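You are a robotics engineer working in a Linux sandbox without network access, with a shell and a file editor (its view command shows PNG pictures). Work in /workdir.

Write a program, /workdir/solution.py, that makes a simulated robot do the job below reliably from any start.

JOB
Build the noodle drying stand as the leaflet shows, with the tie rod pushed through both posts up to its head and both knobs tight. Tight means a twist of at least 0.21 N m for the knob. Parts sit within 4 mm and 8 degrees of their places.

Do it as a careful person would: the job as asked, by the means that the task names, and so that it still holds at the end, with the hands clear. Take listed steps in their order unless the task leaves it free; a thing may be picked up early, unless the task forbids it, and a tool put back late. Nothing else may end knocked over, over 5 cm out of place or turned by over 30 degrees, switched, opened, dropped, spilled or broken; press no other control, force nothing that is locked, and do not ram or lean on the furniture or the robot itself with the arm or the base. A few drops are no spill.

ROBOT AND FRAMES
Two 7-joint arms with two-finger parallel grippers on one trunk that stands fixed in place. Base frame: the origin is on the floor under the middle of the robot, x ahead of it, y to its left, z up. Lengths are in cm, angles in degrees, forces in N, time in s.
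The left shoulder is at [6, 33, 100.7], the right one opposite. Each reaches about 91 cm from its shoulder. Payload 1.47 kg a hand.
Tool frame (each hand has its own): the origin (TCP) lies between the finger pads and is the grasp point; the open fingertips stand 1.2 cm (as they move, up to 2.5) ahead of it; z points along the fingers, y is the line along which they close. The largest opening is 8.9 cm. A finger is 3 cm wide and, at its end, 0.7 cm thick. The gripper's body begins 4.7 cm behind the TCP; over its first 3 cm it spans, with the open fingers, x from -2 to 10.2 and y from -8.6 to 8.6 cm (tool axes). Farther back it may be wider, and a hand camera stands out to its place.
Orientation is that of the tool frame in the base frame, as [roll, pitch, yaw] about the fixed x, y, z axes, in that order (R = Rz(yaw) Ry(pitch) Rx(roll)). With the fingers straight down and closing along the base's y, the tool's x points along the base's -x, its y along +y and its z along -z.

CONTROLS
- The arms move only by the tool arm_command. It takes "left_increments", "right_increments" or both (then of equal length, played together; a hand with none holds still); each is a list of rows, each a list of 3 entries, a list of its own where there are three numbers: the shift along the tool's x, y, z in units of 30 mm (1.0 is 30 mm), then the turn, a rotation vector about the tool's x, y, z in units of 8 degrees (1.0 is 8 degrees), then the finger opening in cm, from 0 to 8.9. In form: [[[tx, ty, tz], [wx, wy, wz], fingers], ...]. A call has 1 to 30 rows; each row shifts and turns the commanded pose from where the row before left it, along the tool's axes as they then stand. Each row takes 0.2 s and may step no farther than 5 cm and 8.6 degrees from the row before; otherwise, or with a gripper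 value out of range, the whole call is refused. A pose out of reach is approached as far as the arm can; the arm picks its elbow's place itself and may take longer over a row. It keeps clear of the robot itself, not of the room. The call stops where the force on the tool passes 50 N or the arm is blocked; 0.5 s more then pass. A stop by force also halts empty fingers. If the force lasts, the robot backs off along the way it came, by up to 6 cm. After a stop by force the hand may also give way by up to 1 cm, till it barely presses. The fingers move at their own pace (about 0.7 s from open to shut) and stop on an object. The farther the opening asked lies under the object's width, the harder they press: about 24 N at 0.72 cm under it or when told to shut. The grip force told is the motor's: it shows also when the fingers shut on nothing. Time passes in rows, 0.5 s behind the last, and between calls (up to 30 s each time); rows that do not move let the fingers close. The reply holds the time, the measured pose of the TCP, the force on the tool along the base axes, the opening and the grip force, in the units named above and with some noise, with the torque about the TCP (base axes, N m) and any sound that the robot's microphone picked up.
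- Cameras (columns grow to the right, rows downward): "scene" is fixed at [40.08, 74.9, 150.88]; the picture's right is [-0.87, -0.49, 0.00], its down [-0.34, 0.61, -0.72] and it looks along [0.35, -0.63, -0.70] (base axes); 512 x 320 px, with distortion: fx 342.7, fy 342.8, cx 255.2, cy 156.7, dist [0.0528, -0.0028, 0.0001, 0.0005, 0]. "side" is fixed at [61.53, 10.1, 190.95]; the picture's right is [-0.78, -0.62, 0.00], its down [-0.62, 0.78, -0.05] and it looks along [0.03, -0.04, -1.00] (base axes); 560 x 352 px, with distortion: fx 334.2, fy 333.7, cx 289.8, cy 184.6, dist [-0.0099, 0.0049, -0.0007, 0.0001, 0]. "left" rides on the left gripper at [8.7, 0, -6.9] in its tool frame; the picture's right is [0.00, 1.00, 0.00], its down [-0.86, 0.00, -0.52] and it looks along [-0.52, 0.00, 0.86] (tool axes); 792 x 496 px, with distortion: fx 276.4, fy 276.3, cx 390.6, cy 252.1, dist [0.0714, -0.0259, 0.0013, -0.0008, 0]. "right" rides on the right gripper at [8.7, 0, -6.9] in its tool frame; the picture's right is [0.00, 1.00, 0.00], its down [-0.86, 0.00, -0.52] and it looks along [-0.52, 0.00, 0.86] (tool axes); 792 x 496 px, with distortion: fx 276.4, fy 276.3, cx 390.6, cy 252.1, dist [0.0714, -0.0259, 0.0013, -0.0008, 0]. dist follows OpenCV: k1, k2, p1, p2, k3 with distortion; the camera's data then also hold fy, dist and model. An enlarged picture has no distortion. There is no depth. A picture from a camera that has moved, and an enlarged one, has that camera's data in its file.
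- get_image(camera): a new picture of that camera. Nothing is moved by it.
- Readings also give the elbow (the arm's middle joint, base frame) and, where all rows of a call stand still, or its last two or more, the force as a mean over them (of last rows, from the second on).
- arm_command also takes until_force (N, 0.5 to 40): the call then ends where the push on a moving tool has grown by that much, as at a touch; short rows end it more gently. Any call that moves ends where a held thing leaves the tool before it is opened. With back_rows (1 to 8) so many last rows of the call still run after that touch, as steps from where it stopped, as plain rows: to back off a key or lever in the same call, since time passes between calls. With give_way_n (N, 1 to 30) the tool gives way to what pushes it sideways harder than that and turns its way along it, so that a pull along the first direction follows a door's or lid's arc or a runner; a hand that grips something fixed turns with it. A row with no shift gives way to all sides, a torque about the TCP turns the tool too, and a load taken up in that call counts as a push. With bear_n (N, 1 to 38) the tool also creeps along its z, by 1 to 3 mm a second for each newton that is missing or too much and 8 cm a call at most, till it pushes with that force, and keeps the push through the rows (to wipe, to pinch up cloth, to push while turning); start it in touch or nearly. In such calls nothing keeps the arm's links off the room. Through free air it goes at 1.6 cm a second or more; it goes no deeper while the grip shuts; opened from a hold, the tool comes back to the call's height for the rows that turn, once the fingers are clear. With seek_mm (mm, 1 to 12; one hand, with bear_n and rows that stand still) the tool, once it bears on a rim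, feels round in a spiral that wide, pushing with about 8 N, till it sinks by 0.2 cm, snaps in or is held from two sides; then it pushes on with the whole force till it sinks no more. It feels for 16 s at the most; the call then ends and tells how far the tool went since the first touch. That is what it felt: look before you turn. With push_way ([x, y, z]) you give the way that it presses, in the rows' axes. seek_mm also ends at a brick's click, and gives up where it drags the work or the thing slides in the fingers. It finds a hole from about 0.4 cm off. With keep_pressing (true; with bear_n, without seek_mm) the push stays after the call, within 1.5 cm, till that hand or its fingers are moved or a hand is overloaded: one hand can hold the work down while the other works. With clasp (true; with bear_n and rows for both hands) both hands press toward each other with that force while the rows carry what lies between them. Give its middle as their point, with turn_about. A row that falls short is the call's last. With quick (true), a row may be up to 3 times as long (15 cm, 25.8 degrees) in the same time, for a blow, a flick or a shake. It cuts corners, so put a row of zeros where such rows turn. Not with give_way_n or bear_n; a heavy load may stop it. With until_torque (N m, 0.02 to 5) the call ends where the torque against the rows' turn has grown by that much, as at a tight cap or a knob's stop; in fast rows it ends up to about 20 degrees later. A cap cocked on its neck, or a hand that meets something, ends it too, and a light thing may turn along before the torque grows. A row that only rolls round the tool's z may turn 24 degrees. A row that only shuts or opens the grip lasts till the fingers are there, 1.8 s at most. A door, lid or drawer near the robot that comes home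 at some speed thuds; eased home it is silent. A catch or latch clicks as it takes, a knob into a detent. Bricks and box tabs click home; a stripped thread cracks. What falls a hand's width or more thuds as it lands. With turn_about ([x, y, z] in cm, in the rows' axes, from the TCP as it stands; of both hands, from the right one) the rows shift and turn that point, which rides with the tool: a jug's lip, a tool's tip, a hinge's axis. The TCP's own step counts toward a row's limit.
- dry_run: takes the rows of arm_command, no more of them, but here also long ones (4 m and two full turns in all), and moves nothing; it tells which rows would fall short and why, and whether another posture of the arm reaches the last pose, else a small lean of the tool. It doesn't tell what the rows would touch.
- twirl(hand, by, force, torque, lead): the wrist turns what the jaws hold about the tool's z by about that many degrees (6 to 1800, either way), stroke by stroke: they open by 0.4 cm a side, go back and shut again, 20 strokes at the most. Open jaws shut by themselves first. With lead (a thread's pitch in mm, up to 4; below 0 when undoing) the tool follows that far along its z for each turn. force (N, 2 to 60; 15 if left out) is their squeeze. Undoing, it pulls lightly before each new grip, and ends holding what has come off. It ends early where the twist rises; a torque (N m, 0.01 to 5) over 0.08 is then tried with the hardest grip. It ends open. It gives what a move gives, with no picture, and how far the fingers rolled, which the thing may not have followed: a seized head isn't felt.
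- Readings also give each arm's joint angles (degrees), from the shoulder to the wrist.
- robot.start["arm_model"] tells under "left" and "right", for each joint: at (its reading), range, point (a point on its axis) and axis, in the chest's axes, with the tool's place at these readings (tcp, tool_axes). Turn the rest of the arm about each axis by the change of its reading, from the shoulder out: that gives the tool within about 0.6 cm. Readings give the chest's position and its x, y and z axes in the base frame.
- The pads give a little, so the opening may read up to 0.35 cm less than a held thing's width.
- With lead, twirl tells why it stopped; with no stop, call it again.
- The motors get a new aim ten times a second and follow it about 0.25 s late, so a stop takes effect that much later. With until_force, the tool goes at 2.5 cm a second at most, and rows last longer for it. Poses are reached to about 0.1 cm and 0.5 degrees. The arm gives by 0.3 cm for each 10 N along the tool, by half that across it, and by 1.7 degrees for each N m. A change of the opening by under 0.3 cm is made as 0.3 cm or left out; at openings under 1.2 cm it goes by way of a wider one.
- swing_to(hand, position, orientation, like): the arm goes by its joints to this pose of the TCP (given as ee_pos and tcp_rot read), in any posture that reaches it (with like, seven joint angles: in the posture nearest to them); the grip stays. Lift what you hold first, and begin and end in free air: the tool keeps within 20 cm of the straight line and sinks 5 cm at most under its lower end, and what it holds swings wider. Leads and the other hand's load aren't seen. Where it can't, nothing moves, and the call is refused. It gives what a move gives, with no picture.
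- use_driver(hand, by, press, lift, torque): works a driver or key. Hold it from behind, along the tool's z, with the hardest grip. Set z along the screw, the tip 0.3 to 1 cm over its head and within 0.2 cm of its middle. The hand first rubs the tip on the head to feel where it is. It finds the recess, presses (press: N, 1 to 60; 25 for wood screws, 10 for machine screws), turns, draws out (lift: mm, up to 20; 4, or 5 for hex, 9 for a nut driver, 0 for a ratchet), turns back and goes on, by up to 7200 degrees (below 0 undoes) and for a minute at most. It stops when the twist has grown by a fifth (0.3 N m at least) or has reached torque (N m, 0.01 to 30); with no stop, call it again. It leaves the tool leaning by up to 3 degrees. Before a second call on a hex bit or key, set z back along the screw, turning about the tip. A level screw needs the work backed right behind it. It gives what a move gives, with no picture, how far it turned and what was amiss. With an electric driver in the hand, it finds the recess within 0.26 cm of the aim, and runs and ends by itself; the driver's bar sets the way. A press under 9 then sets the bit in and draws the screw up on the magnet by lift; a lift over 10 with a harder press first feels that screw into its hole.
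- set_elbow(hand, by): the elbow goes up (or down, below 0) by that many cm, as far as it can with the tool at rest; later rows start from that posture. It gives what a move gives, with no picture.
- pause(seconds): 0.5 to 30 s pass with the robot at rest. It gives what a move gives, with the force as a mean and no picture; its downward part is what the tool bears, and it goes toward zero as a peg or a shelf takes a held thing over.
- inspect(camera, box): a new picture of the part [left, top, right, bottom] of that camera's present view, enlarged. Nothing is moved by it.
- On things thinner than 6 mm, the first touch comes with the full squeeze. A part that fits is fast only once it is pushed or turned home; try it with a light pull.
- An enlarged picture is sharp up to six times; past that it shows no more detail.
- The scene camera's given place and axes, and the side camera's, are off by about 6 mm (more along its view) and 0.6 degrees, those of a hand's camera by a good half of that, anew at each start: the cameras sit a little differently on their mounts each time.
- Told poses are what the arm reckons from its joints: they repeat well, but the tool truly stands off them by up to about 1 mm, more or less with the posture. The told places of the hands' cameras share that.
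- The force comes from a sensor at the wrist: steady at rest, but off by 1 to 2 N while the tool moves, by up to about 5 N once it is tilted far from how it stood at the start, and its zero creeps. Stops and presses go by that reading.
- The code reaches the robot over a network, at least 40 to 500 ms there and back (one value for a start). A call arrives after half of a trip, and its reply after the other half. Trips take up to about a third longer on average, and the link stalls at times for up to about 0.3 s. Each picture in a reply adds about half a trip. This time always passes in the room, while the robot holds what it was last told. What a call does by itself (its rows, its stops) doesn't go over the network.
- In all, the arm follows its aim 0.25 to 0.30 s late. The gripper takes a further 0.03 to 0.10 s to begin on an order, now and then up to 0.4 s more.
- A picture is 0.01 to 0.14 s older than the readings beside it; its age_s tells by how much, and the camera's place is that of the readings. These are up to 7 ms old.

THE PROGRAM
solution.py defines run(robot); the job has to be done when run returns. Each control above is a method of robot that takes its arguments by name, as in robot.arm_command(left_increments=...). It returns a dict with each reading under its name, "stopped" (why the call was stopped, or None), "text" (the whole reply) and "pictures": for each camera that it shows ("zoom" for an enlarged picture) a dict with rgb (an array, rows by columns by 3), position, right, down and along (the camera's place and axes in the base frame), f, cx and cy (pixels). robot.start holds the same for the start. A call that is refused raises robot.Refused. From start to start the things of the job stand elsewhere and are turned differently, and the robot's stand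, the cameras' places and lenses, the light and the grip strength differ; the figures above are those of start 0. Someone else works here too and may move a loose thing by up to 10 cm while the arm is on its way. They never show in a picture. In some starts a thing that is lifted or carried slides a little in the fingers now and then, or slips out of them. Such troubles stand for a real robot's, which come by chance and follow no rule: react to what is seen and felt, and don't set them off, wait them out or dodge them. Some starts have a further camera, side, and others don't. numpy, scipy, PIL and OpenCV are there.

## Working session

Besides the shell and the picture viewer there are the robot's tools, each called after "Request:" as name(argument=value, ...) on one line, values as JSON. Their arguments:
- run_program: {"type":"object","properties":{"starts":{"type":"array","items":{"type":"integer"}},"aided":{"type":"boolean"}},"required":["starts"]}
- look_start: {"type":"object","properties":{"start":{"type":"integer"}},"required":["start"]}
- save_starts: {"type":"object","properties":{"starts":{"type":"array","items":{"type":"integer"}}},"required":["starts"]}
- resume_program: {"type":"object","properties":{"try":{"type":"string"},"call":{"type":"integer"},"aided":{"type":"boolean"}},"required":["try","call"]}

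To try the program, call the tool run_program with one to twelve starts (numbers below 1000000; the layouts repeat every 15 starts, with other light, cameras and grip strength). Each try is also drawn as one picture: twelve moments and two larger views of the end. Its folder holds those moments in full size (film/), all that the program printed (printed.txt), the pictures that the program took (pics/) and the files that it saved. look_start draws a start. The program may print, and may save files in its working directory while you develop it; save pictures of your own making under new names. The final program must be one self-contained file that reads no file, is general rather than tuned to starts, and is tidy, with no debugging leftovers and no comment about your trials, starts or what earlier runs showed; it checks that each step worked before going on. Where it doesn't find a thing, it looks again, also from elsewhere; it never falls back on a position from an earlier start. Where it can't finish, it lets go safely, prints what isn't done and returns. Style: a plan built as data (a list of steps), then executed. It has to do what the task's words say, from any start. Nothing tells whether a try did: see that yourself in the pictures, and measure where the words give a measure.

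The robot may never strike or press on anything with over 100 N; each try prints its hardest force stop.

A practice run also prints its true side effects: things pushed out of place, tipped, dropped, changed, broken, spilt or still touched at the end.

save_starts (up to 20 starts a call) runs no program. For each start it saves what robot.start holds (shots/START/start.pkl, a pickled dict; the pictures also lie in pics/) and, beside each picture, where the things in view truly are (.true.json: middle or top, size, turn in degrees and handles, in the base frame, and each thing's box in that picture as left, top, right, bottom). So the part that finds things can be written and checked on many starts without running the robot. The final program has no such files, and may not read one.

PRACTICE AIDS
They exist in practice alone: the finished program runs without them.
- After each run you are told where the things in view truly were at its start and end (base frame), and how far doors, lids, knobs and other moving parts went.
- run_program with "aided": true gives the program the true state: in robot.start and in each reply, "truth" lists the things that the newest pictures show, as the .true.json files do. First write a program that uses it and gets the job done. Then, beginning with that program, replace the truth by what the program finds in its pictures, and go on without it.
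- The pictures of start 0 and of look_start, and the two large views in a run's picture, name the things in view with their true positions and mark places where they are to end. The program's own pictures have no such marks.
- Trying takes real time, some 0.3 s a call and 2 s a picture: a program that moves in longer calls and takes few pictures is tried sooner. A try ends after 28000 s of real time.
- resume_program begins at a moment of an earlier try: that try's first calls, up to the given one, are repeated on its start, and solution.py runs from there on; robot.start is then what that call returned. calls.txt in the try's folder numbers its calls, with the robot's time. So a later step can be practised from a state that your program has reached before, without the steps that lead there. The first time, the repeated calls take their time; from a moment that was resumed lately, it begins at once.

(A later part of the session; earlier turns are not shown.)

```bash
cd /workdir && cat src/30_vision.py
```

```text
# ---------------------------------------------------------------- pictures

WOOD_WARMTH, TABLE_WARMTH = 0.65, -0.4      # log(red / blue); metal has none


class Mount:
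    """How a hand camera truly sits, relative to its told pose, and its colour cast."""

    def __init__(self):
        self.T, self.margin, self.cast = np.eye(4), 0.6, 0.0


class View:
    """One picture with its camera, and where both grippers were when it was taken."""

    def __init__(self, picture, mount, tools, gaps):
        self.rgb = np.asarray(picture["rgb"], np.float32)
        axes = Rotation.from_matrix(np.c_[picture["right"], picture["down"], picture["along"]])
        self.told, self.mount = pose(picture["position"], axes.as_matrix()), mount
        self.T = np.eye(4)
        self.focal = np.array([picture["f"], picture.get("fy", picture["f"])])
        self.centre = np.array([picture["cx"], picture["cy"]])
        self.dist = list(picture.get("dist", [0] * 5))
        self.tools, self.grippers = tools, {side: gripper(round(gap, 1)) for side, gap in gaps.items()}
        self.size = np.array(self.rgb.shape[1::-1])
        grey = self.rgb.mean(2, keepdims=True)
        self.contrast = {shiny: cv2.GaussianBlur(light * grey + hue * (self.rgb - grey), (0, 0), 0.6)
                         for shiny, light, hue in ((False, 1.0, 1.5), (True, 0.3, 2.5))}
        smooth = cv2.GaussianBlur(self.rgb, (0, 0), 0.8) + 4
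        self.warmth, self.brightness = np.log(smooth[..., 0] / smooth[..., 2]), np.log(smooth.mean(2))

    @property
    def camera(self):
        return self.told @ self.mount.T @ self.T

    def pixels(self, C):
        """Pixels of points given in the camera's frame; far outside the picture if not in view."""
        depth = np.maximum(C[..., 2], 1e-3)
        x, y = (C[..., 0] / depth).clip(-9, 9), (C[..., 1] / depth).clip(-9, 9)
        k1, k2, p1, p2, k3 = self.dist
        r2 = x * x + y * y
        gain = 1 + r2 * (k1 + r2 * (k2 + r2 * k3))
        uv = np.stack([x * gain + 2 * p1 * x * y + p2 * (r2 + 2 * x * x),
                       y * gain + 2 * p2 * x * y + p1 * (r2 + 2 * y * y)], -1) * self.focal + self.centre
        return np.where((r2 < 2.4)[..., None], uv, -1e3)

    def project(self, P):
        return self.pixels(apply(inv(self.camera), P))

    def grain(self, P):
        """The least offset in pixels that means something at these points: one pixel, or more from close up."""
        return np.maximum(0.06 * self.focal[0] / np.maximum(apply(inv(self.camera), P)[..., 2], 2), 1)

    def shows(self, P, others=(), margin=-0.03):
        """Which points lie in the picture, hidden neither by a gripper nor by one of the other parts."""
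        uv, eye = self.project(P), self.camera[:3, 3]
        seen = ((uv > 4) & (uv < self.size - 5)).all(1)
        solids = [(self.tools[side], shape, self.mount.margin) for side, shape in self.grippers.items()]
        solids += [(part.pose_in(self), part.shape, margin) for part in others]
        for T, shape, grow in solids:
            if seen.any():
                seen[seen] = ~shape.hides(apply(inv(T), eye), apply(inv(T), P[seen]), grow)
        return seen

    def sample(self, image, uv):
        uv = uv.astype(np.float32)
        return cv2.remap(image, uv[..., 0], uv[..., 1], cv2.INTER_CUBIC, borderMode=cv2.BORDER_REPLICATE)


class Edges:
    """The visible edge points of a part in a view, each matched to a colour step in the picture."""

    def __init__(self, view, part, scene, reach):
        self.view, self.part = view, part
        T = part.pose_in(view)
        P, tangent, outward = part.shape.outline(apply(inv(T), view.camera[:3, 3]))
        others, world = [other for other in scene if other is not part], apply(T, P)
        sight = view.camera[:3, 3] - world
        seen = view.shows(world, others + [part])
        # An edge right beside the outline of something in front could be mistaken for that outline.
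        seen[seen] = view.shows((world + 2 * sight / np.linalg.norm(sight, axis=1)[:, None])[seen], others, 0.25)
        P, tangent, outward = P[seen], tangent[seen], outward[seen]
        uv = view.project(apply(T, P))
        along = (view.project(apply(T, P + 0.01 * tangent)) - uv) / 0.01
        length = np.linalg.norm(along, axis=1)
        long_enough = length * part.shape.spacing > 0.6
        self.P, uv, outward = P[long_enough], uv[long_enough], outward[long_enough]
        grain = view.grain(apply(T, self.P))[:, None]
        along = along[long_enough] / length[long_enough, None] * grain
        across = along[:, ::-1] * [1, -1]
        self.normal = across / grain ** 2
        self.weight = np.minimum(length[long_enough] * part.shape.spacing / 3, 1)
        self.target, self.found = uv, np.zeros(len(uv), bool)
        if len(uv):
            side = np.sign(((view.project(apply(T, self.P + 0.01 * outward)) - uv) * self.normal).sum(1).round(6))
            self._match(uv, along, across, side, reach)

    def _match(self, uv, along, across, side, reach):
        steps = np.arange(-reach - 1.5, reach + 1.6, 0.5)
        line = uv[:, None] + steps[:, None] * across[:, None]
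        image = self.view.contrast[self.part.shape.shiny]
        profile = sum(self.view.sample(image, line + k * along[:, None]) for k in (-1, 0, 1)) / 3
        slope = np.linalg.norm(profile[:, 2:] - profile[:, :-2], axis=2)
        before, here, after = slope[:, :-2], slope[:, 1:-1], slope[:, 2:]
        offsets = steps[2:-2]
        merit = np.where((here >= before) & (here > after), here, 0) * np.exp(-(offsets / reach) ** 2)
        inside = self.view.sample(self.view.warmth, line[:, 2:-2] - 2 * (side[:, None] * across)[:, None])
        inside -= self.view.mount.cast
        merit *= (side[:, None] == 0) | ((inside > TABLE_WARMTH / 2)
                                         & ((inside < WOOD_WARMTH / 2) | (not self.part.shape.shiny)))
        rows, best = np.arange(len(uv)), merit.argmax(1)
        a, b, c = before[rows, best], here[rows, best], after[rows, best]
        offset = offsets[best] + 0.25 * (a - c) / np.minimum(a - 2 * b + c, -1e-6)
        self.found = (merit[rows, best] > 0) & (b > 4)
        self.target = uv + np.where(self.found, offset, 0)[:, None] * across
        self.weight = self.weight * self.found * np.minimum(b / 15, 1)

    def linearise(self):
        """Each point's distance from its match in grains, and how that changes with the part's
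        and with the camera's twist."""
        T = inv(self.view.camera) @ self.part.pose_in(self.view)
        C = apply(T, self.P)
        uv = self.view.pixels(C)
        g = np.stack([((self.view.pixels(C + 1e-4 * e) - uv) * self.normal).sum(1) / 1e-4 for e in (X, Y, Z)], 1)
        g, per_degree = g.clip(-1e3, 1e3), np.pi / 180
        by_part = np.c_[g @ T[:3, :3], np.cross(self.P, g @ T[:3, :3]) * per_degree]
        by_part[:, 5] *= len(self.part.shape.low) > 0       # a round part shows no roll
        return ((uv - self.target) * self.normal).sum(1), by_part, -np.c_[g, np.cross(C, g) * per_degree]

    def hits(self):
        return self.found & (np.abs(self.linearise()[0]) < 1.0)


def doubt(shift, turn, frame=np.eye(4)):
    """The weight matrix for a pose that is uncertain by so much along and about the axes of that frame."""
    R, p = inv(frame)[:3, :3], inv(frame)[:3, 3]
    to_frame = np.block([[R, np.radians(np.cross(p, R.T).T)], [np.zeros((3, 3)), R]])
    spreads = np.maximum(np.r_[shift * np.ones(3), turn * np.ones(3)], 1e-3)
    return to_frame.T @ np.diag(spreads ** -2.0) @ to_frame


def fit(pairs, unknowns, scene, reaches=(6, 4, 2.5, 2)):
    """Adjusts the unknowns until the parts' edges lie on those in the pictures.

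    pairs are (view, part). unknowns maps a part, mount or view to the doubt about its pose.
    Returns the share of edge points that match, and their number.
    """
    slot = {thing: slice(6 * i, 6 * i + 6) for i, thing in enumerate(unknowns)}
    first = {thing: thing.T.copy() for thing in unknowns}
    prior = block_diag(*unknowns.values())
    for reach in reaches:
        matched = [Edges(view, part, scene, reach) for view, part in pairs]
        for cutoff in (1.5 * reach, reach, 0.7 * reach, 0.7 * reach):
            H, b = prior.copy(), -prior @ np.concatenate([untwist(inv(first[thing]) @ thing.T) for thing in unknowns])
            for edges in matched:
                r, by_part, by_camera = edges.linearise()
                J = np.zeros((len(r), len(b)))
                for thing, block in ((edges.part, by_part), (edges.view, by_camera), (edges.view.mount, by_camera)):
                    if thing in slot:
                        J[:, slot[thing]] = block
                w = edges.weight * np.maximum(1 - (r / cutoff) ** 2, 0) ** 2
                H += J.T @ (J * w[:, None])
                b -= J.T @ (r * w)
            step = np.linalg.solve(H, b)
            for thing in unknowns:
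                thing.T = thing.T @ twist(step[slot[thing]])
    hits = np.concatenate([edges.hits() for edges in matched])
    return hits.sum() / max(len(hits), 1), int(hits.sum())


def end_shift(rod, views, scene, reach):
    """How far along its axis a rod lies off its pose. Its ends are where the shaft's even shading first breaks."""
    radius, *ends = rod.shape.cylinders[0]
    step, others = 0.04, [part for part in scene if part is not rod]
    shifts = np.arange(-reach - 1, reach + 1, step)
    evidence = -0.24 * np.abs(shifts) / max(reach, 2) - 99.0 * (np.abs(shifts) > reach)
    for view, (end, outward) in itertools.product(views, zip(ends, (-1, 1))):
        T = rod.pose_in(view)
        eye = apply(inv(T), view.camera[:3, 3])
        if rod.shape.contains(np.array([[radius + 0.1, 0, end + outward]]))[0] and (eye[2] - end) * outward > 0:
            continue        # a head hides this end
        t = np.arctan2(eye[1], eye[0]) + np.radians([-50, -25, 0, 25, 50])
        P = apply(T, radius * np.c_[np.cos(t), np.sin(t), 0 * t] + (end + shifts)[:, None, None] * Z)
        seen = view.shows(P.reshape(-1, 3), others, 0.3).reshape(P.shape[:2]).sum(1) > 3
        if seen.sum() < 20:
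            continue
        uv = view.project(P)
        density = np.median(np.linalg.norm(np.diff(uv, axis=0), axis=2)[seen[1:]] / view.grain(P)[1:][seen[1:]])
        grain = int(np.clip(round(1 / density), 1, 10))
        colour = view.sample(view.contrast[False], uv)
        jump = np.median(np.linalg.norm(np.roll(colour, grain, 0) - np.roll(colour, -grain, 0), axis=2), axis=1)
        jump = np.log((jump + 15) / (2 * np.median(jump[seen]) + 15)).clip(0) * binary_erosion(seen, None, 2 * grain)
        inner = np.maximum.accumulate(np.r_[np.zeros(3 * grain), jump[::outward]])[:len(jump)][::outward]
        evidence += (jump - inner) * min(1, 4 / grain)
    return shifts[evidence.argmax()] if evidence.max() > 0.12 else 0.0


def spots_seen(part, views, scene):
    """Whether the pictures show the part's dark spots where its pose has them: from -1 for no to 1 for yes."""
    votes, weights = 0.0, 0.5
    for view in views if part.shape.spots else ():
        T, others = part.pose_in(view), [other for other in scene if other is not part]
        dark, normal, light, contrast = part.shape.spots
        sight = apply(inv(T), view.camera[:3, 3]) - dark
        facing = (sight * normal).sum(1) / np.linalg.norm(sight, axis=1)
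        dark, light = apply(T, dark), apply(T, light)
        weight = (facing - 0.3).clip(0) * view.shows(dark, others) * view.shows(light, others)
        here, beside = view.sample(view.brightness, view.project(np.array([dark, light])))
        votes += weight @ ((beside - here) / contrast - 1).clip(-1, 1)
        weights += weight.sum()
    return votes / weights


def likeliest(part, motions, views, scene, most=4):
    """Of the poses to which the motions take a part, those in which its outline best divides its colour from others."""
    guesses = np.array(list(motions)) @ part.T
    scores = np.zeros(len(guesses))
    for view in views:
        T, warmth = part.pose_in(view), view.warmth - view.mount.cast
        likeness = (2 - np.abs(warmth) / 0.14 if part.shape.shiny else warmth / 0.2 - 1).clip(0, 1).astype(np.float32)
        P, _, outward = part.shape.outline(apply(inv(T), view.camera[:3, 3]))
        rim = outward.any(1) & view.shows(apply(T, P), [other for other in scene if other is not part])
        frames = T @ inv(part.T) @ guesses
        for side in (-1, 1) if rim.any() else ():
            points = (P + 0.3 * side * outward)[rim][::2] @ frames[:, :3, :3].swapaxes(1, 2) + frames[:, None, :3, 3]
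            scores -= side * view.sample(likeness, view.project(points)).sum(1)
    return list(guesses[np.argsort(-scores)[:most]])
```

```bash
cd /workdir && cat src/35_search.py src/40_motion.py
```

```text
# ---------------------------------------------------------------- finding parts

AREA, CELL = np.array([[53.0, -66.0], [96.0, 66.0]]), 0.25


class Kind:
    """A kind of part: its colour, and the box (length, width, height) that it about fills.

    spine is that box's pose in the part's frame. lies are the rolls about the box's length, each with a turn on
    the table, after which the part looks different. lift is how high it lies over the table, in its holder.
    """

    def __init__(self, name, shape, colour, size, spine, lies=((0, 0),), lift=0.0):
        self.name, self.shape, self.colour, self.spine = name, shape, colour, spine
        self.length, self.width, self.height = size
        self.lies, self.lift = list(lies), lift

    def breadth(self, roll):
        return self.height if roll % 180 == 90 else self.width

    def rests(self, lift):
        """The poses in which the part can lie along x, that high over the origin; the plain one first."""
        return [pose((lift + self.breadth(roll + 90) / 2) * Z, rot(Z, turn) @ rot(X, roll)) @ inv(self.spine)
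                for roll, turn in self.lies]

    def twins(self, T):
        """The poses in which the part fills about the same box as at T."""
        return [T @ self.spine @ pose(R=rot(Z, turn) @ rot(X, roll)) @ inv(self.spine) for roll, turn in self.lies]


ALONG_Y, ALONG_Z = rot(Z, -90), rot(Y, -90)
KINDS = {kind.name: kind for kind in (
    Kind("board", BOARD, "wood", (32, 15, BOARD_THICK), pose(-BOARD_THICK / 2 * Z, ALONG_Y)),
    Kind("pan", PAN, "metal", (2 * PAN_Y, 2 * PAN_X, PAN_HIGH), pose(PAN_HIGH / 2 * Z, ALONG_Y)),
    Kind("post", POST, "wood", (19.6, 2 * POST_HALF, 2 * POST_HALF), pose(9.8 * Z, ALONG_Z),
         itertools.product((0, 90), (0, 180))),
    Kind("tie rod", TIE, "metal", (TIE_LONG, 2 * TIE_RADIUS, 2 * TIE_RADIUS), pose(TIE_LONG / 2 * Z, ALONG_Z),
         [(0, 0), (0, 180)], lift=1.2),
    Kind("bar", BAR, "dark", (BAR_LONG, 2 * BAR_HALF, BAR_HIGH), pose(BAR_HIGH / 2 * Z),
         [(roll, 0) for roll in range(0, 360, 90)]),
    Kind("knob", KNOB, "red", (2 * KNOB_RADIUS, 2 * KNOB_RADIUS, KNOB_HIGH), pose(KNOB_HIGH / 2 * Z),
         [(0, 0), (180, 0)] + [(90, turn) for turn in range(0, 360, 45)]),
    Kind("rod", ROD, "wood", (ROD_LONG, 2 * ROD_RADIUS, 2 * ROD_RADIUS), pose(R=ALONG_Z), lift=1.2))}


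def resting_doubt(part):
    """The doubt about a loose part's pose. In a holder its slope is a little open; askew, its height too."""
    lift, tilt = (0.8, 4) if part.askew else (0.05, 0.2 if KINDS[part.name].lift else 0)
    return lambda T: doubt([1, 1, lift], [tilt, tilt, 3], pose(KINDS[part.name].spine[:3, 3], T[:3, :3].T))


def colour_map(views, colour, table, height, known):
    """How far each cell, that high over the table, has the colour; and which are seen apart from the known parts."""
    cells = np.stack(np.meshgrid(*(np.arange(a, b, CELL) for a, b in AREA.T), [table + height], indexing="ij"), -1)
    cells = cells[:, :, 0]
    total, weight = np.zeros(cells.shape[:2]), np.zeros(cells.shape[:2])
    for view in views:
        sight = view.camera[:3, 3] - cells
        behind = (cells - sight * height / sight[..., 2:])[::2, ::2] + [CELL / 2, CELL / 2, 0]
        seen = view.shows(behind.reshape(-1, 3), known, 0.2).reshape(behind.shape[:2])
        seen = np.kron(seen, np.ones((2, 2), bool))
        if seen.sum() < 100:
            continue
        c = np.log(view.sample(view.rgb, view.project(cells)).clip(0) + 4)
        c = np.stack([c[..., 0] - c[..., 2], c[..., 0] - c[..., 1], c.mean(2)], -1)
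        bluest = c[seen][c[seen][:, 0] < np.percentile(c[seen][:, 0], 40)]
        warm, red, bright = np.moveaxis(c - np.median(bluest, axis=0), -1, 0)
        margins = {"wood": (warm - 0.6, bright + 0.2, 0.72 - red), "dark": (warm - 0.45, -0.05 - bright, 0.85 - red),
                   "red": (red - 0.72,), "metal": (warm - 0.2, 0.65 - warm, bright + 0.2), "bare": (0.25 - warm,)}
        steep = seen * (sight[..., 2] / np.linalg.norm(sight, axis=2)) ** 12
        total += steep * (0.5 + 5 * np.min(margins[colour], axis=0)).clip(0, 1)
        weight += steep
    return (total / np.maximum(weight, 1e-12)).astype(np.float32), weight > 0


def patches(kind, views, table, known, most):
    """The best patches that have the kind's colour and outline: how well they do, and their poses on the table."""
    shade, seen = colour_map(views, kind.colour, table, kind.lift + 0.8 * kind.height, known)
    n = int((np.hypot(kind.length, kind.width) / 2 + 2) / CELL)
    u, v = np.mgrid[-n:n + 1, -n:n + 1] * CELL
    yaws, scores = np.arange(-90, 90, 2 if kind.length > 5 else 90), []
    for c, s in zip(np.cos(np.radians(yaws)), np.sin(np.radians(yaws))):
        end, side = np.abs(u * c + v * s) - kind.length / 2, np.abs(v * c - u * s) - kind.width / 2
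        inside, flanks, ends = (end < 0) & (side < 0), (end < 0) & (side > 0.3) & (side < 1.3), \
            (side < 0) & (end > 0.3) & (end < 1.8)
        kernel = inside / inside.sum() - 0.8 * flanks / flanks.sum() - 0.2 * ends / ends.sum()
        scores.append(cv2.filter2D(np.where(seen, shade, 0.25).astype(np.float32), -1, kernel.astype(np.float32),
                                   borderType=cv2.BORDER_CONSTANT))
    best, yaw = np.max(scores, axis=0), yaws[np.argmax(scores, axis=0)]
    x, y = np.indices(best.shape) * CELL + AREA[0][:, None, None]
    found = []
    while len(found) < most and best.max() > 0.4:
        at = np.unravel_index(best.argmax(), best.shape)
        T = pose([x[at], y[at], table], rot(Z, yaw[at]))
        found.append((best[at], T))
        u, v = ((x - x[at]) * T[0, k] + (y - y[at]) * T[1, k] for k in (0, 1))
        best[(np.abs(u) < kind.length * 0.8) & (np.abs(v) < kind.width / 2 + 1)] = 0
    return found


def best_fit(part, guesses, doubt_at, views, scene):
    """Fits the part from each guessed pose and keeps the best, or the first of equals.
    Returns the share and number of matches."""
    results = []
    for guess in guesses:
        part.T = guess
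        share, count = fit([(view, part) for view in views], {part: doubt_at(guess)}, scene)
        if part.shape.rod:
            reach = min(6 * np.sqrt(inv(doubt_at(guess))[2, 2]), 3)
            part.T = part.T @ pose(end_shift(part, views, scene, reach) * Z)
        merit = share * count / (count + 20) + 0.2 * spots_seen(part, views, scene) + 0.02 * (not results)
        results.append((merit, share, count, part.T))
    _, share, count, part.T = max(results, key=lambda result: result[0])
    return share, count


def slides(part, reach):
    """Small motions of a loose part; up to that far along its length, which its long edges do not show."""
    spine = part.T @ KINDS[part.name].spine
    return nudges(pose(spine[:3, 3], rot(Z, heading(spine[:3, 0]))), (0 if part.shape.rod else reach, 0.8, 0), 3 * Z)


def identify(kind, patch, views, scene):
    """The part that best explains a patch, and the share of its edges that match. It may lie askew on other things."""
    flat, askew = (Part(kind.name, kind.shape, patch @ kind.rests(1.2)[0]) for _ in range(2))
    flat.askew = False
    share, count = best_fit(flat, [patch @ rest for rest in kind.rests(kind.lift)], resting_doubt(flat), views, scene)
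    results = [(share * (count > 40), flat)]
    if results[0][0] < 0.8:
        guesses = likeliest(askew, nudges(askew.T @ kind.spine, (0, 1.2, 2), (0, 9, 3)), views, scene, 3)
        twins = [twin for guess in guesses for twin in kind.twins(guess)]
        share, count = best_fit(askew, twins, resting_doubt(askew), views, scene)
        if apply(askew.T, kind.shape.points)[:, 2].min() > patch[2, 3] - 0.5:
            results.append((share * (count > 40) - 0.08, askew))
    return max(results, key=lambda result: result[0])


def find(kind, views, table, scene, most):
    """Up to that many parts of the kind that are not in the scene yet, the surest first."""
    candidates, found = [], []
    for likeness, patch in patches(kind, views, table, scene, most + 2):
        share, part = identify(kind, patch, views, scene)
        note("found", part, likeness, share, part.askew, untwist(part.T @ kind.spine))
        if share > 0.5 and share + likeness > 1.2:
            candidates.append((share + likeness, part))
    for _, part in sorted(candidates, key=lambda candidate: -candidate[0]):
        if not any(touch(part.shape, part.T, other.shape, other.T, -0.35) for other in scene + found):
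            found.append(part)
    return found[:most]


# ---------------------------------------------------------------- the arms

PLAIN_POSTURE, JOINT_EASE = np.array([0, 10, 0, 100, 0, 45, 0]), np.array([350, 240, 120, 200, 180, 140, 180])


def facing(yaw, lean=0.0):
    """Tool orientation: fingers down, camera toward yaw, then the fingers leant that way too."""
    return rot(Z, yaw) @ rot(Y, -lean) @ np.diag([1.0, -1.0, -1.0])


class Arm:
    """An arm's joints and lengths."""

    def __init__(self, model, chest):
        self.points, self.axes, self.zero = np.add(model["point"], chest), model["axis"], np.array(model["at"])
        self.tool = pose(np.add(model["tcp"], chest), np.transpose(model["tool_axes"]))
        self.low, self.high = np.transpose(model["range"]) + [[22], [-22]]
        self.low[5] = -45       # bent back farther, the camera would meet the forearm
        self.shoulder, elbow, wrist = self.points[[0, 3, 4]]
        self.length = np.linalg.norm(elbow - self.shoulder) + np.linalg.norm(wrist - elbow)
        self.wrist = apply(inv(self.tool), wrist)

    def reaches(self, T, spare=1.0):
        """Whether the arm has that much length to spare at the pose, with the wrist not wound up."""
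        d = T[:3, 3] + self.wrist[2] * T[:3, 2] - self.shoulder
        length = np.hypot(d @ T[:3, 2], np.linalg.norm(np.cross(d, T[:3, 2])) - np.hypot(*self.wrist[:2]))
        return length < self.length - spare and (apart(T, facing(heading(d), 45)) < 140 or T[2, 2] < -0.9)

    def tool_at(self, joints):
        T = np.eye(4)
        for point, axis, turn in zip(self.points, self.axes, joints - self.zero):
            T = T @ about(point, rot(axis, turn))
        return T @ self.tool

    def posture(self, first, last):
        """Joint angles for the first pose from which the last is reached with the elbow up and every joint
        far from its ends; and whether both poses can be had that way."""
        def solve(goal, seed):
            def misfit(joints):
                return np.r_[untwist(inv(goal) @ self.tool_at(joints)), (joints - PLAIN_POSTURE) / JOINT_EASE]
            return least_squares(misfit, seed, bounds=(self.low, self.high), ftol=1e-3, x_scale=30)

        turn = -np.sign(self.shoulder[1]) * heading(last[:3, 3] - self.shoulder)
        ends = [solve(last, [turn, 20, 0, 100, roll, 50, -roll]) for roll in (0, 110, -110)]
        start, end = min(((solve(first, end.x), end) for end in ends), key=lambda pair: pair[0].cost + pair[1].cost)
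        return start.x, np.abs(np.r_[start.fun[:6], end.fun[:6]]).max() < 0.2


class Hand:
    """One arm with its gripper and camera."""

    def __init__(self, rig, side):
        self.rig, self.side, self.sign = rig, side, 1 if side == "left" else -1
        self.mount, self.opening, self.load, self.trail = Mount(), 8.9, None, []
        self.arm = Arm(rig.robot.start["arm_model"][side], rig.robot.start["chest position"])

    def read(self, reply):
        R = Rotation.from_euler("xyz", reply[self.side + "_tcp_rot"], degrees=True).as_matrix()
        self.T = pose(reply[self.side + "_ee_pos"], R)
        self.force, self.torque, self.joints = (np.array(reply[self.side + key], float)
                                                for key in ("_ft_force", "_wrist_torque", "_joint angles"))
        self.gap = reply[self.side + "_finger_gap"]

    def miss(self, goal):
        return np.linalg.norm(self.T[:3, 3] - goal[:3, 3])

    def rows(self, goals, step, turn):
        rows, here = [], self.command
        for goal in goals:
            shift, spin = goal[:3, 3] - here[:3, 3], rotvec(inv(here) @ goal)
            n = int(max(np.linalg.norm(shift) / step, np.linalg.norm(spin) / turn)) + 1
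            rows += [[(shift @ between(here, goal, i / n)[:3, :3] / n / 3).tolist(), (spin / n / 8).tolist(),
                      self.opening] for i in range(n)]
            here = goal
        return rows

    def arrive(self, goal):
        """Reckons the commanded pose: the servo's small errors are averaged, larger ones made up for at once."""
        near = self.miss(goal) < 0.2 and apart(self.T, goal) < 1
        self.command = between(goal, self.T, 0.25) if near else self.T

    def play(self, rows, **options):
        """Runs the rows; returns why they were stopped, if they were."""
        way = [self.command]
        for shift, spin, _ in rows:
            way.append(way[-1] @ twist(np.r_[np.multiply(shift, 3), np.multiply(spin, 8)]))
        stopped = self.rig.call("arm_command", **{self.side + "_increments": rows}, **options)["stopped"]
        if stopped or self.miss(way[-1]) > 1:
            fine = [between(a, b, share / 8) for a, b in zip(way, way[1:]) for share in range(8)] + way[-1:]
            last = int(np.argmin([self.miss(T) + apart(self.T, T) / 10 for T in fine]))
            way = fine[:last:8] + [fine[last]]
        self.trail += way[1:]
        self.arrive(way[-1])
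        if self.load and ("left the tool" in (stopped or "") or self.gap < self.load.gap - 0.25):
            self.trail = []
            raise Slipped(f"the {self.load.name} slipped out of the fingers")
        return stopped

    def go(self, *goals, step=4.0, turn=8.0, within=0.4):
        """Moves straight through the poses; any stop on the way is trouble."""
        for _ in range(3):
            rows = self.rows(goals, step, turn)
            for first in range(0, len(rows), 30):
                stopped = self.play(rows[first:first + 30])
                if stopped:
                    raise Trouble(f"the {self.side} hand was stopped: {stopped}")
            goals = goals[-1:]
            if not within < self.miss(goals[0]) < 3:
                break
        if self.miss(goals[0]) > 1.0:
            raise Trouble(f"the {self.side} hand could not get to {goals[0][:3, 3].round(1)}")

    def feel(self, goal, force, step=0.25):
        """Moves slowly toward the pose until the push has grown by that force; tells whether it did."""
        step = max(step, self.miss(goal) / 28)
        return bool(self.play(self.rows([goal], step, 2.0), until_force=force))

    def still(self, rows=1):
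        return [[[0, 0, 0], [0, 0, 0], self.opening]] * rows

    def grip(self, opening):
        self.opening = float(np.clip(opening, 0, 8.9))
        self.play(self.still())

    def swing(self, goal, next_goal):
        """Goes by the joints to a pose in free air, in a posture that suits the pose to come."""
        like = self.arm.posture(goal, next_goal)[0].tolist()
        try:
            self.rig.call("swing_to", hand=self.side, position=goal[:3, 3].tolist(), like=like,
                          orientation=Rotation.from_matrix(goal[:3, :3]).as_euler("xyz", degrees=True).tolist())
            self.arrive(goal)
        except Trouble:
            self.go(goal)


class Rig:
    """The robot's two hands, kept up to date with every reply."""

    def __init__(self, robot):
        self.robot, self.moved = robot, False
        self.left, self.right = self.hands = [Hand(self, side) for side in ("left", "right")]
        for hand in self.hands:
            hand.read(robot.start)
            hand.command = hand.T

    def call(self, name, **arguments):
        if self.moved and name == "get_image":
            time.sleep(0.6)     # a picture is older than its readings, so the arms have to be at rest
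        self.moved = name != "get_image"
        try:
            reply = getattr(self.robot, name)(**arguments)
        except self.robot.Refused as refusal:
            raise Trouble(f"{name} was refused: {refusal}")
        if "left_ee_pos" in reply:
            for hand in self.hands:
                hand.read(reply)
        return reply

    def view(self, hand, picture):
        return View(picture, hand.mount, {h.side: h.T for h in self.hands}, {h.side: h.gap for h in self.hands})

    def look(self, hand):
        return self.view(hand, self.call("get_image", camera=hand.side)["pictures"][hand.side])
```

```bash
cd /workdir && cat src/50_job.py
```

```text
# ---------------------------------------------------------------- the workplace

TABLE_GUESS, FREE_AIR = 74.0, 34.0
KIT = {"pan": 1, "knob": 2, "bar": 2, "post": 2, "rod": 6, "tie rod": 1}       # the most distinct first
ENDS = (1, -1)      # of the board: left and right


def home(hand):
    return pose([42, hand.sign * 38, 110], facing(0, 20))


class Workplace:
    """The robot, and what is known of the board, the parts built onto it and those still loose."""

    def __init__(self, robot):
        self.rig = Rig(robot)
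        self.left, self.right = self.rig.hands
        self.table, self.board, self.built, self.loose = TABLE_GUESS, None, {}, []
        self.setbacks = 0

    def other(self, hand):
        return self.left if hand is self.right else self.right

    def hand_at(self, end):
        return self.left if end > 0 else self.right

    def hands_from(self, end):
        return [self.hand_at(end), self.hand_at(-end)]

    @property
    def stand(self):
        return ([self.board] if self.board else []) + list(self.built.values())

    @property
    def scene(self):
        return self.stand + self.loose + [hand.load for hand in self.rig.hands if hand.load]

    def on_board(self, x, y, z):
        return self.board.T @ pose([x, y, z])

    # -- getting about

    def free(self, hand, T, margin, gap=None, ignore=(), floor=None, other_at=None, room=2.5, far=AREA[1, 0]):
        """Whether the hand can stand at the pose with what it holds, keep the margin from the parts,
        and leave that much room to the other hand."""
        if not hand.arm.reaches(T):
            return False
        movers = [(gripper(round(gap or max(hand.gap, hand.opening), 1)), T), (CAMERA, T)]
        if hand.load and hand.load not in ignore:
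            movers.append((hand.load.shape, T @ hand.load.T))
        other = self.other(hand)
        others = [(part.shape, part.T, margin) for part in self.stand + self.loose if part not in ignore]
        for there in other_at or [other.T]:
            others += [(gripper(round(other.gap, 1)), there, room), (CAMERA, there, room)]
        for shape, here in movers:
            P = apply(here, shape.points)
            if P[:, 2].min() < self.table + (margin if floor is None else floor) or P[:, 0].max() > far:
                return False
            if any(touch(shape, here, *thing) for thing in others):
                return False
        return True

    def route(self, hand, goal, room):
        """The poses of the shortest clear way to the goal: straight there, or else aside, up, across, down and back.
        What is held stays over the table, and short of the leaflet unless it lay that far."""
        ends, outward, load, far = (hand.T, goal), hand.sign * Y, hand.load, AREA[1, 0]
        if load:
            middle = load.T @ KINDS[load.name].spine[:, 3]
            edge = min(ends[0][0] @ middle, ends[1][0] @ middle, AREA[0, 0] + 6) - 1
            far = max(far, apply(hand.T @ load.T, load.shape.points)[:, 0].max() + 0.5)

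        def clear(a, b):
            """The margins shrink toward the way's ends, which may lie in tight places."""
            for T in steps_between(a, b):
                away = min(np.linalg.norm((T - end)[:3, 3]) + apart(T, end) / 5 for end in ends)
                margin, floor = min(0.2 + away / 6, 0.4 * room), min(0.2 + away / 2, 1.2 * room)
                if load and T[0] @ middle < edge or not self.free(hand, T, margin, floor=floor, room=room, far=far):
                    return False
            return True

        sidesteps = [[0 * X] + [size * way for size in (6, 12) for way in (Y, -Y, X, -X, -T[:3, 2], outward - X / 2)]
                     for T in ends]
        heights = np.arange(min(T[2, 3] for T in ends), self.table + 42, 4.0)

        @functools.cache
        def corner(end, sidestep, level):
            T = shifted(ends[end], sidesteps[end][sidestep])
            return shifted(T, max(heights[level] - T[2, 3], 0) * Z) if level >= 0 else T

        @functools.cache
        def reached(end, sidestep, level):
            return clear(ends[end], corner(end, sidestep, -1)) if level < 0 else reached(end, sidestep, level - 1) \
                and clear(corner(end, sidestep, level - 1), corner(end, sidestep, level))

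        def poses(out, back, level):
            return [corner(0, out, -1), corner(0, out, level), corner(1, back, level), corner(1, back, -1), goal]

        def length(way):
            return np.linalg.norm(np.diff([T[:3, 3] for T in [hand.T] + poses(*way)], axis=0), axis=1).sum()

        if clear(*ends):
            return [goal]
        for out, back, level in sorted(np.ndindex(len(sidesteps[0]), len(sidesteps[1]), len(heights)), key=length):
            if reached(0, out, level) and reached(1, back, level) and clear(*poses(out, back, level)[1:3]):
                return poses(out, back, level)

    def move(self, hand, goal):
        """Goes by a clear way. A wide turn is made by way of the plain pose, lest the wrist be wound up."""
        poses = apart(hand.T, goal) < 130 and self.route(hand, goal, 2.5)
        if not poses and apart(hand.T, goal) > 60:
            plain = pose(hand.T[:3, 3], facing(heading(hand.T[:3, 3] - hand.arm.shoulder), 30))
            hand.go(*self.route(hand, self.overhead(hand, plain), 2.5) or [hand.T])
            poses = self.route(hand, goal, 2.5)
        poses = poses or self.route(hand, goal, 1.0)
        if not poses:
            raise Trouble(f"the {hand.side} hand has no clear way to {goal[:3, 3].round(1)}")
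        hand.go(*np.repeat(poses, 2, axis=0)[:-1])      # with a halt at each corner

    def overhead(self, hand, T):
        """The pose raised into free air, and drawn back as far as the arm's reach asks."""
        T = shifted(T, max(self.table + FREE_AIR - T[2, 3], 0) * Z)
        for _ in range(15):
            if not hand.arm.reaches(T, 3):
                T = shifted(T, 2 * unit((hand.arm.shoulder - T[:3, 3]) * [1, 1, 0]))
        return T

    def travel(self, hand, goal):
        """Takes an empty hand to the pose through the free air, where the arm regains its plain posture."""
        if hand.miss(goal) < 3 and apart(hand.T, goal) < 10:
            return self.move(hand, goal)
        if hand.T[2, 3] < self.table + FREE_AIR - 1 and hand.T[0, 3] > AREA[0, 0] - 4:
            self.move(hand, self.overhead(hand, hand.T))
        hand.swing(self.overhead(hand, goal), goal)
        if hand.miss(goal) > 0.5:
            self.move(hand, goal)

    def withdraw(self, *hands):
        """Takes the hands out of the way, the higher one first."""
        for hand in sorted(hands or self.rig.hands, key=lambda hand: -hand.T[2, 3]):
            if hand.miss(home(hand)) > 1:
                self.travel(hand, home(hand))

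    def back_off(self, hand):
        """Eases an empty hand out of a tight place, by feel and the freest way."""
        if not self.free(hand, hand.T, 0.6):
            ways = [6 * unit(way) for way in (Z - hand.T[:3, 2], -hand.T[:3, 2], Z, -X)]
            way = max(ways, key=lambda way: sum(self.free(hand, shifted(hand.T, share * way), share / 2 - 0.1)
                                                for share in np.linspace(0.1, 1, 8)))
            hand.feel(shifted(hand.T, way), 8, 0.5)

    def watch(self, hand, point, azimuth, elevation, other_at=None, nearest=22):
        """Sets an empty hand where its camera sees the point from about that way."""
        ways = itertools.product((0, 6, 12), (0, 10, 20, 35), hand.sign * np.array([0, 20, -15, 35, -30, 50]))
        for farther, rise, turn in sorted(ways, key=lambda way: np.abs(way).max() > 20):
            R = facing(azimuth + turn + 180, 106 - elevation - rise)
            eye = point + (nearest + farther) * rot(Z, azimuth + turn) @ rot(Y, -elevation - rise) @ X
            T = pose(eye - R @ EYE, R)
            if hand.miss(T) < 2 and apart(hand.T, T) < 5:
                return
            if self.free(hand, T, 2.0, floor=4, other_at=other_at) and hand.arm.posture(self.overhead(hand, T), T)[1]:
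                return self.travel(hand, T)
        raise Trouble(f"there is no room for the {hand.side} hand to watch from")

    # -- looking

    def survey(self):
        """Finds the board, calibrates both hand cameras on it, and finds the loose parts."""
        self.board = None
        self.withdraw()
        wide, close = [], []
        for hand in self.rig.hands:
            wide += self.look_over(hand)
            if self.board is None:
                self.find_board(wide)
            close.append(wide[-1])
            for offset, R in (([-7, hand.sign * 5, 15], facing(-hand.sign * 80)),
                              ([5, hand.sign * 3, 12], facing(0, 44)),
                              ([-4, hand.sign * 13, 13], facing(hand.sign * 85))):
                hand.go(pose(self.board.T[:3, 3] + offset, R))
                close.append(self.rig.look(hand))
            self.withdraw(hand)
        self.calibrate(close)
        self.take_stock(wide)

    def look_over(self, hand):
        """Pictures of that hand's half of the table; later on also a slanting one, from elsewhere at each setback."""
        lookouts, views = [(63, 33, 28), (63, 8, 28)], []
        if self.setbacks or self.built:
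            lookouts.insert(0, (48, (22, 8, 40)[self.setbacks % 3], 55))
        for x, y, lean in lookouts:
            self.travel(hand, pose([x, hand.sign * y, self.table + FREE_AIR], facing(0, lean)))
            views.append(self.rig.look(hand))
        return views

    def find_board(self, views):
        found = find(KINDS["board"], views, self.table, [], 1)
        if not found:
            raise Trouble("the board is not in sight")
        self.board = found[0]
        if self.board.T[0, 0] < 0:
            self.board.T = self.board.T @ pose(R=rot(Z, 180))

    def calibrate(self, views):
        """Finds how the cameras sit, and their colour casts, from four pictures of the bare board by each."""
        unknowns = {self.board: doubt(1, [0, 0, 3]), **{hand.mount: doubt(0.4, 0.4) for hand in self.rig.hands}}
        pairs = [(view, self.board) for view in views]
        fit(pairs, unknowns, [], (12, 8, 6, 4))
        share, _ = fit(pairs, {**unknowns, **{view: doubt(0.03, 0.035) for view in views}}, [], (4, 2.5, 2))
        if share < 0.75:
            for hand in self.rig.hands:
                hand.mount = Mount()
            raise Trouble("the pictures of the board do not agree")
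        self.table = self.board.T[2, 3] - BOARD_THICK
        top = apply(self.board.T, [[x, y, 0] for x in (-4, 0, 4) for y in range(-8, 9, 2)])
        for view in views[2::4]:
            view.mount.cast = np.median(view.sample(view.warmth, view.project(top)[None])) - WOOD_WARMTH
            view.mount.margin = 0.15
        note("cal", share, [(untwist(h.mount.T), h.mount.cast) for h in self.rig.hands], untwist(self.board.T))

    def still_there(self, part, views):
        before = part.T
        share, count = best_fit(part, [before], resting_doubt(part), views, self.scene)
        note("stock", part, share, count, views, self.scene)
        if part.key:
            part.T = before
        return share > 0.65 and count >= 30

    def take_stock(self, views):
        """Checks that the loose parts lie where they were last seen, and searches for all others."""
        for part in list(self.loose):
            if not self.still_there(part, views):
                self.loose.remove(part)
        for name, number in KIT.items():
            missing = number - sum(part.name == name for part in self.scene)
            if missing > 0:
                self.loose += find(KINDS[name], views, self.table, self.scene, missing)
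        note("loose", [(part.name, part.T[:3, 3].round(1).tolist()) for part in self.loose])

    def follow_stand(self, views, reach=2.0):
        """Measures the board anew, as the first view shows it, and moves along what is built on it."""
        before, pairs = self.board.T.copy(), [(view, self.board) for view in views]
        unknowns = {self.board: doubt([0.3, 0.3, 0.05], [0, 0, 0.5])}

        def guesses():
            yield before
            self.set_stand(before)
            motions = nudges(before, (reach, reach, 0), (0, 0, 2 * reach), max(0.4, reach / 14))
            yield from likeliest(self.board, motions, views, self.scene)

        results, others = [], {view: doubt(0.1, 0.12) for view in views[1:]}
        for guess in guesses():
            self.set_stand(guess)
            start = self.board.T
            for view in views:
                view.T = np.eye(4)
            fit(pairs, unknowns, self.scene, (6, 4, 2.5))
            share, count = fit(pairs, {**unknowns, **others}, self.scene, (4, 2.5, 2))
            note("board", share, count, untwist(inv(before) @ self.board.T))
            results.append((share * (count > 60), self.board.T, [view.T for view in views]))
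            self.board.T = start
            if results[-1][0] > 0.8:
                break
        share, found, corrections = max(results, key=lambda result: result[0])
        self.set_stand(found if share > 0.62 else before)
        if share <= 0.62:
            raise Trouble("the board is no longer where it was")
        for view, correction in zip(views, corrections):
            view.T = correction

    def set_stand(self, T):
        motion = T @ inv(self.board.T)
        for part in self.stand:
            part.T = motion @ part.T

    def measure(self, part, views, doubt_at, motions=None, good=0.85, least=0.55):
        """Fits a part to the views; unless that is good, also from where the likeliest of the motions take it."""
        before = part.T
        share, count = best_fit(part, [before], doubt_at, views, self.scene)
        if share < good and motions:
            first, part.T = part.T, before
            guesses = [first] + likeliest(part, motions, views, self.scene)
            share, count = best_fit(part, guesses, doubt_at, views, self.scene)
        note("measure", part, share, count, views, self.scene, untwist(inv(before) @ part.T))
        if share < least or count < 30:
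            part.T = before
            raise Trouble(f"the {part.name} is not seen where it should be")
```

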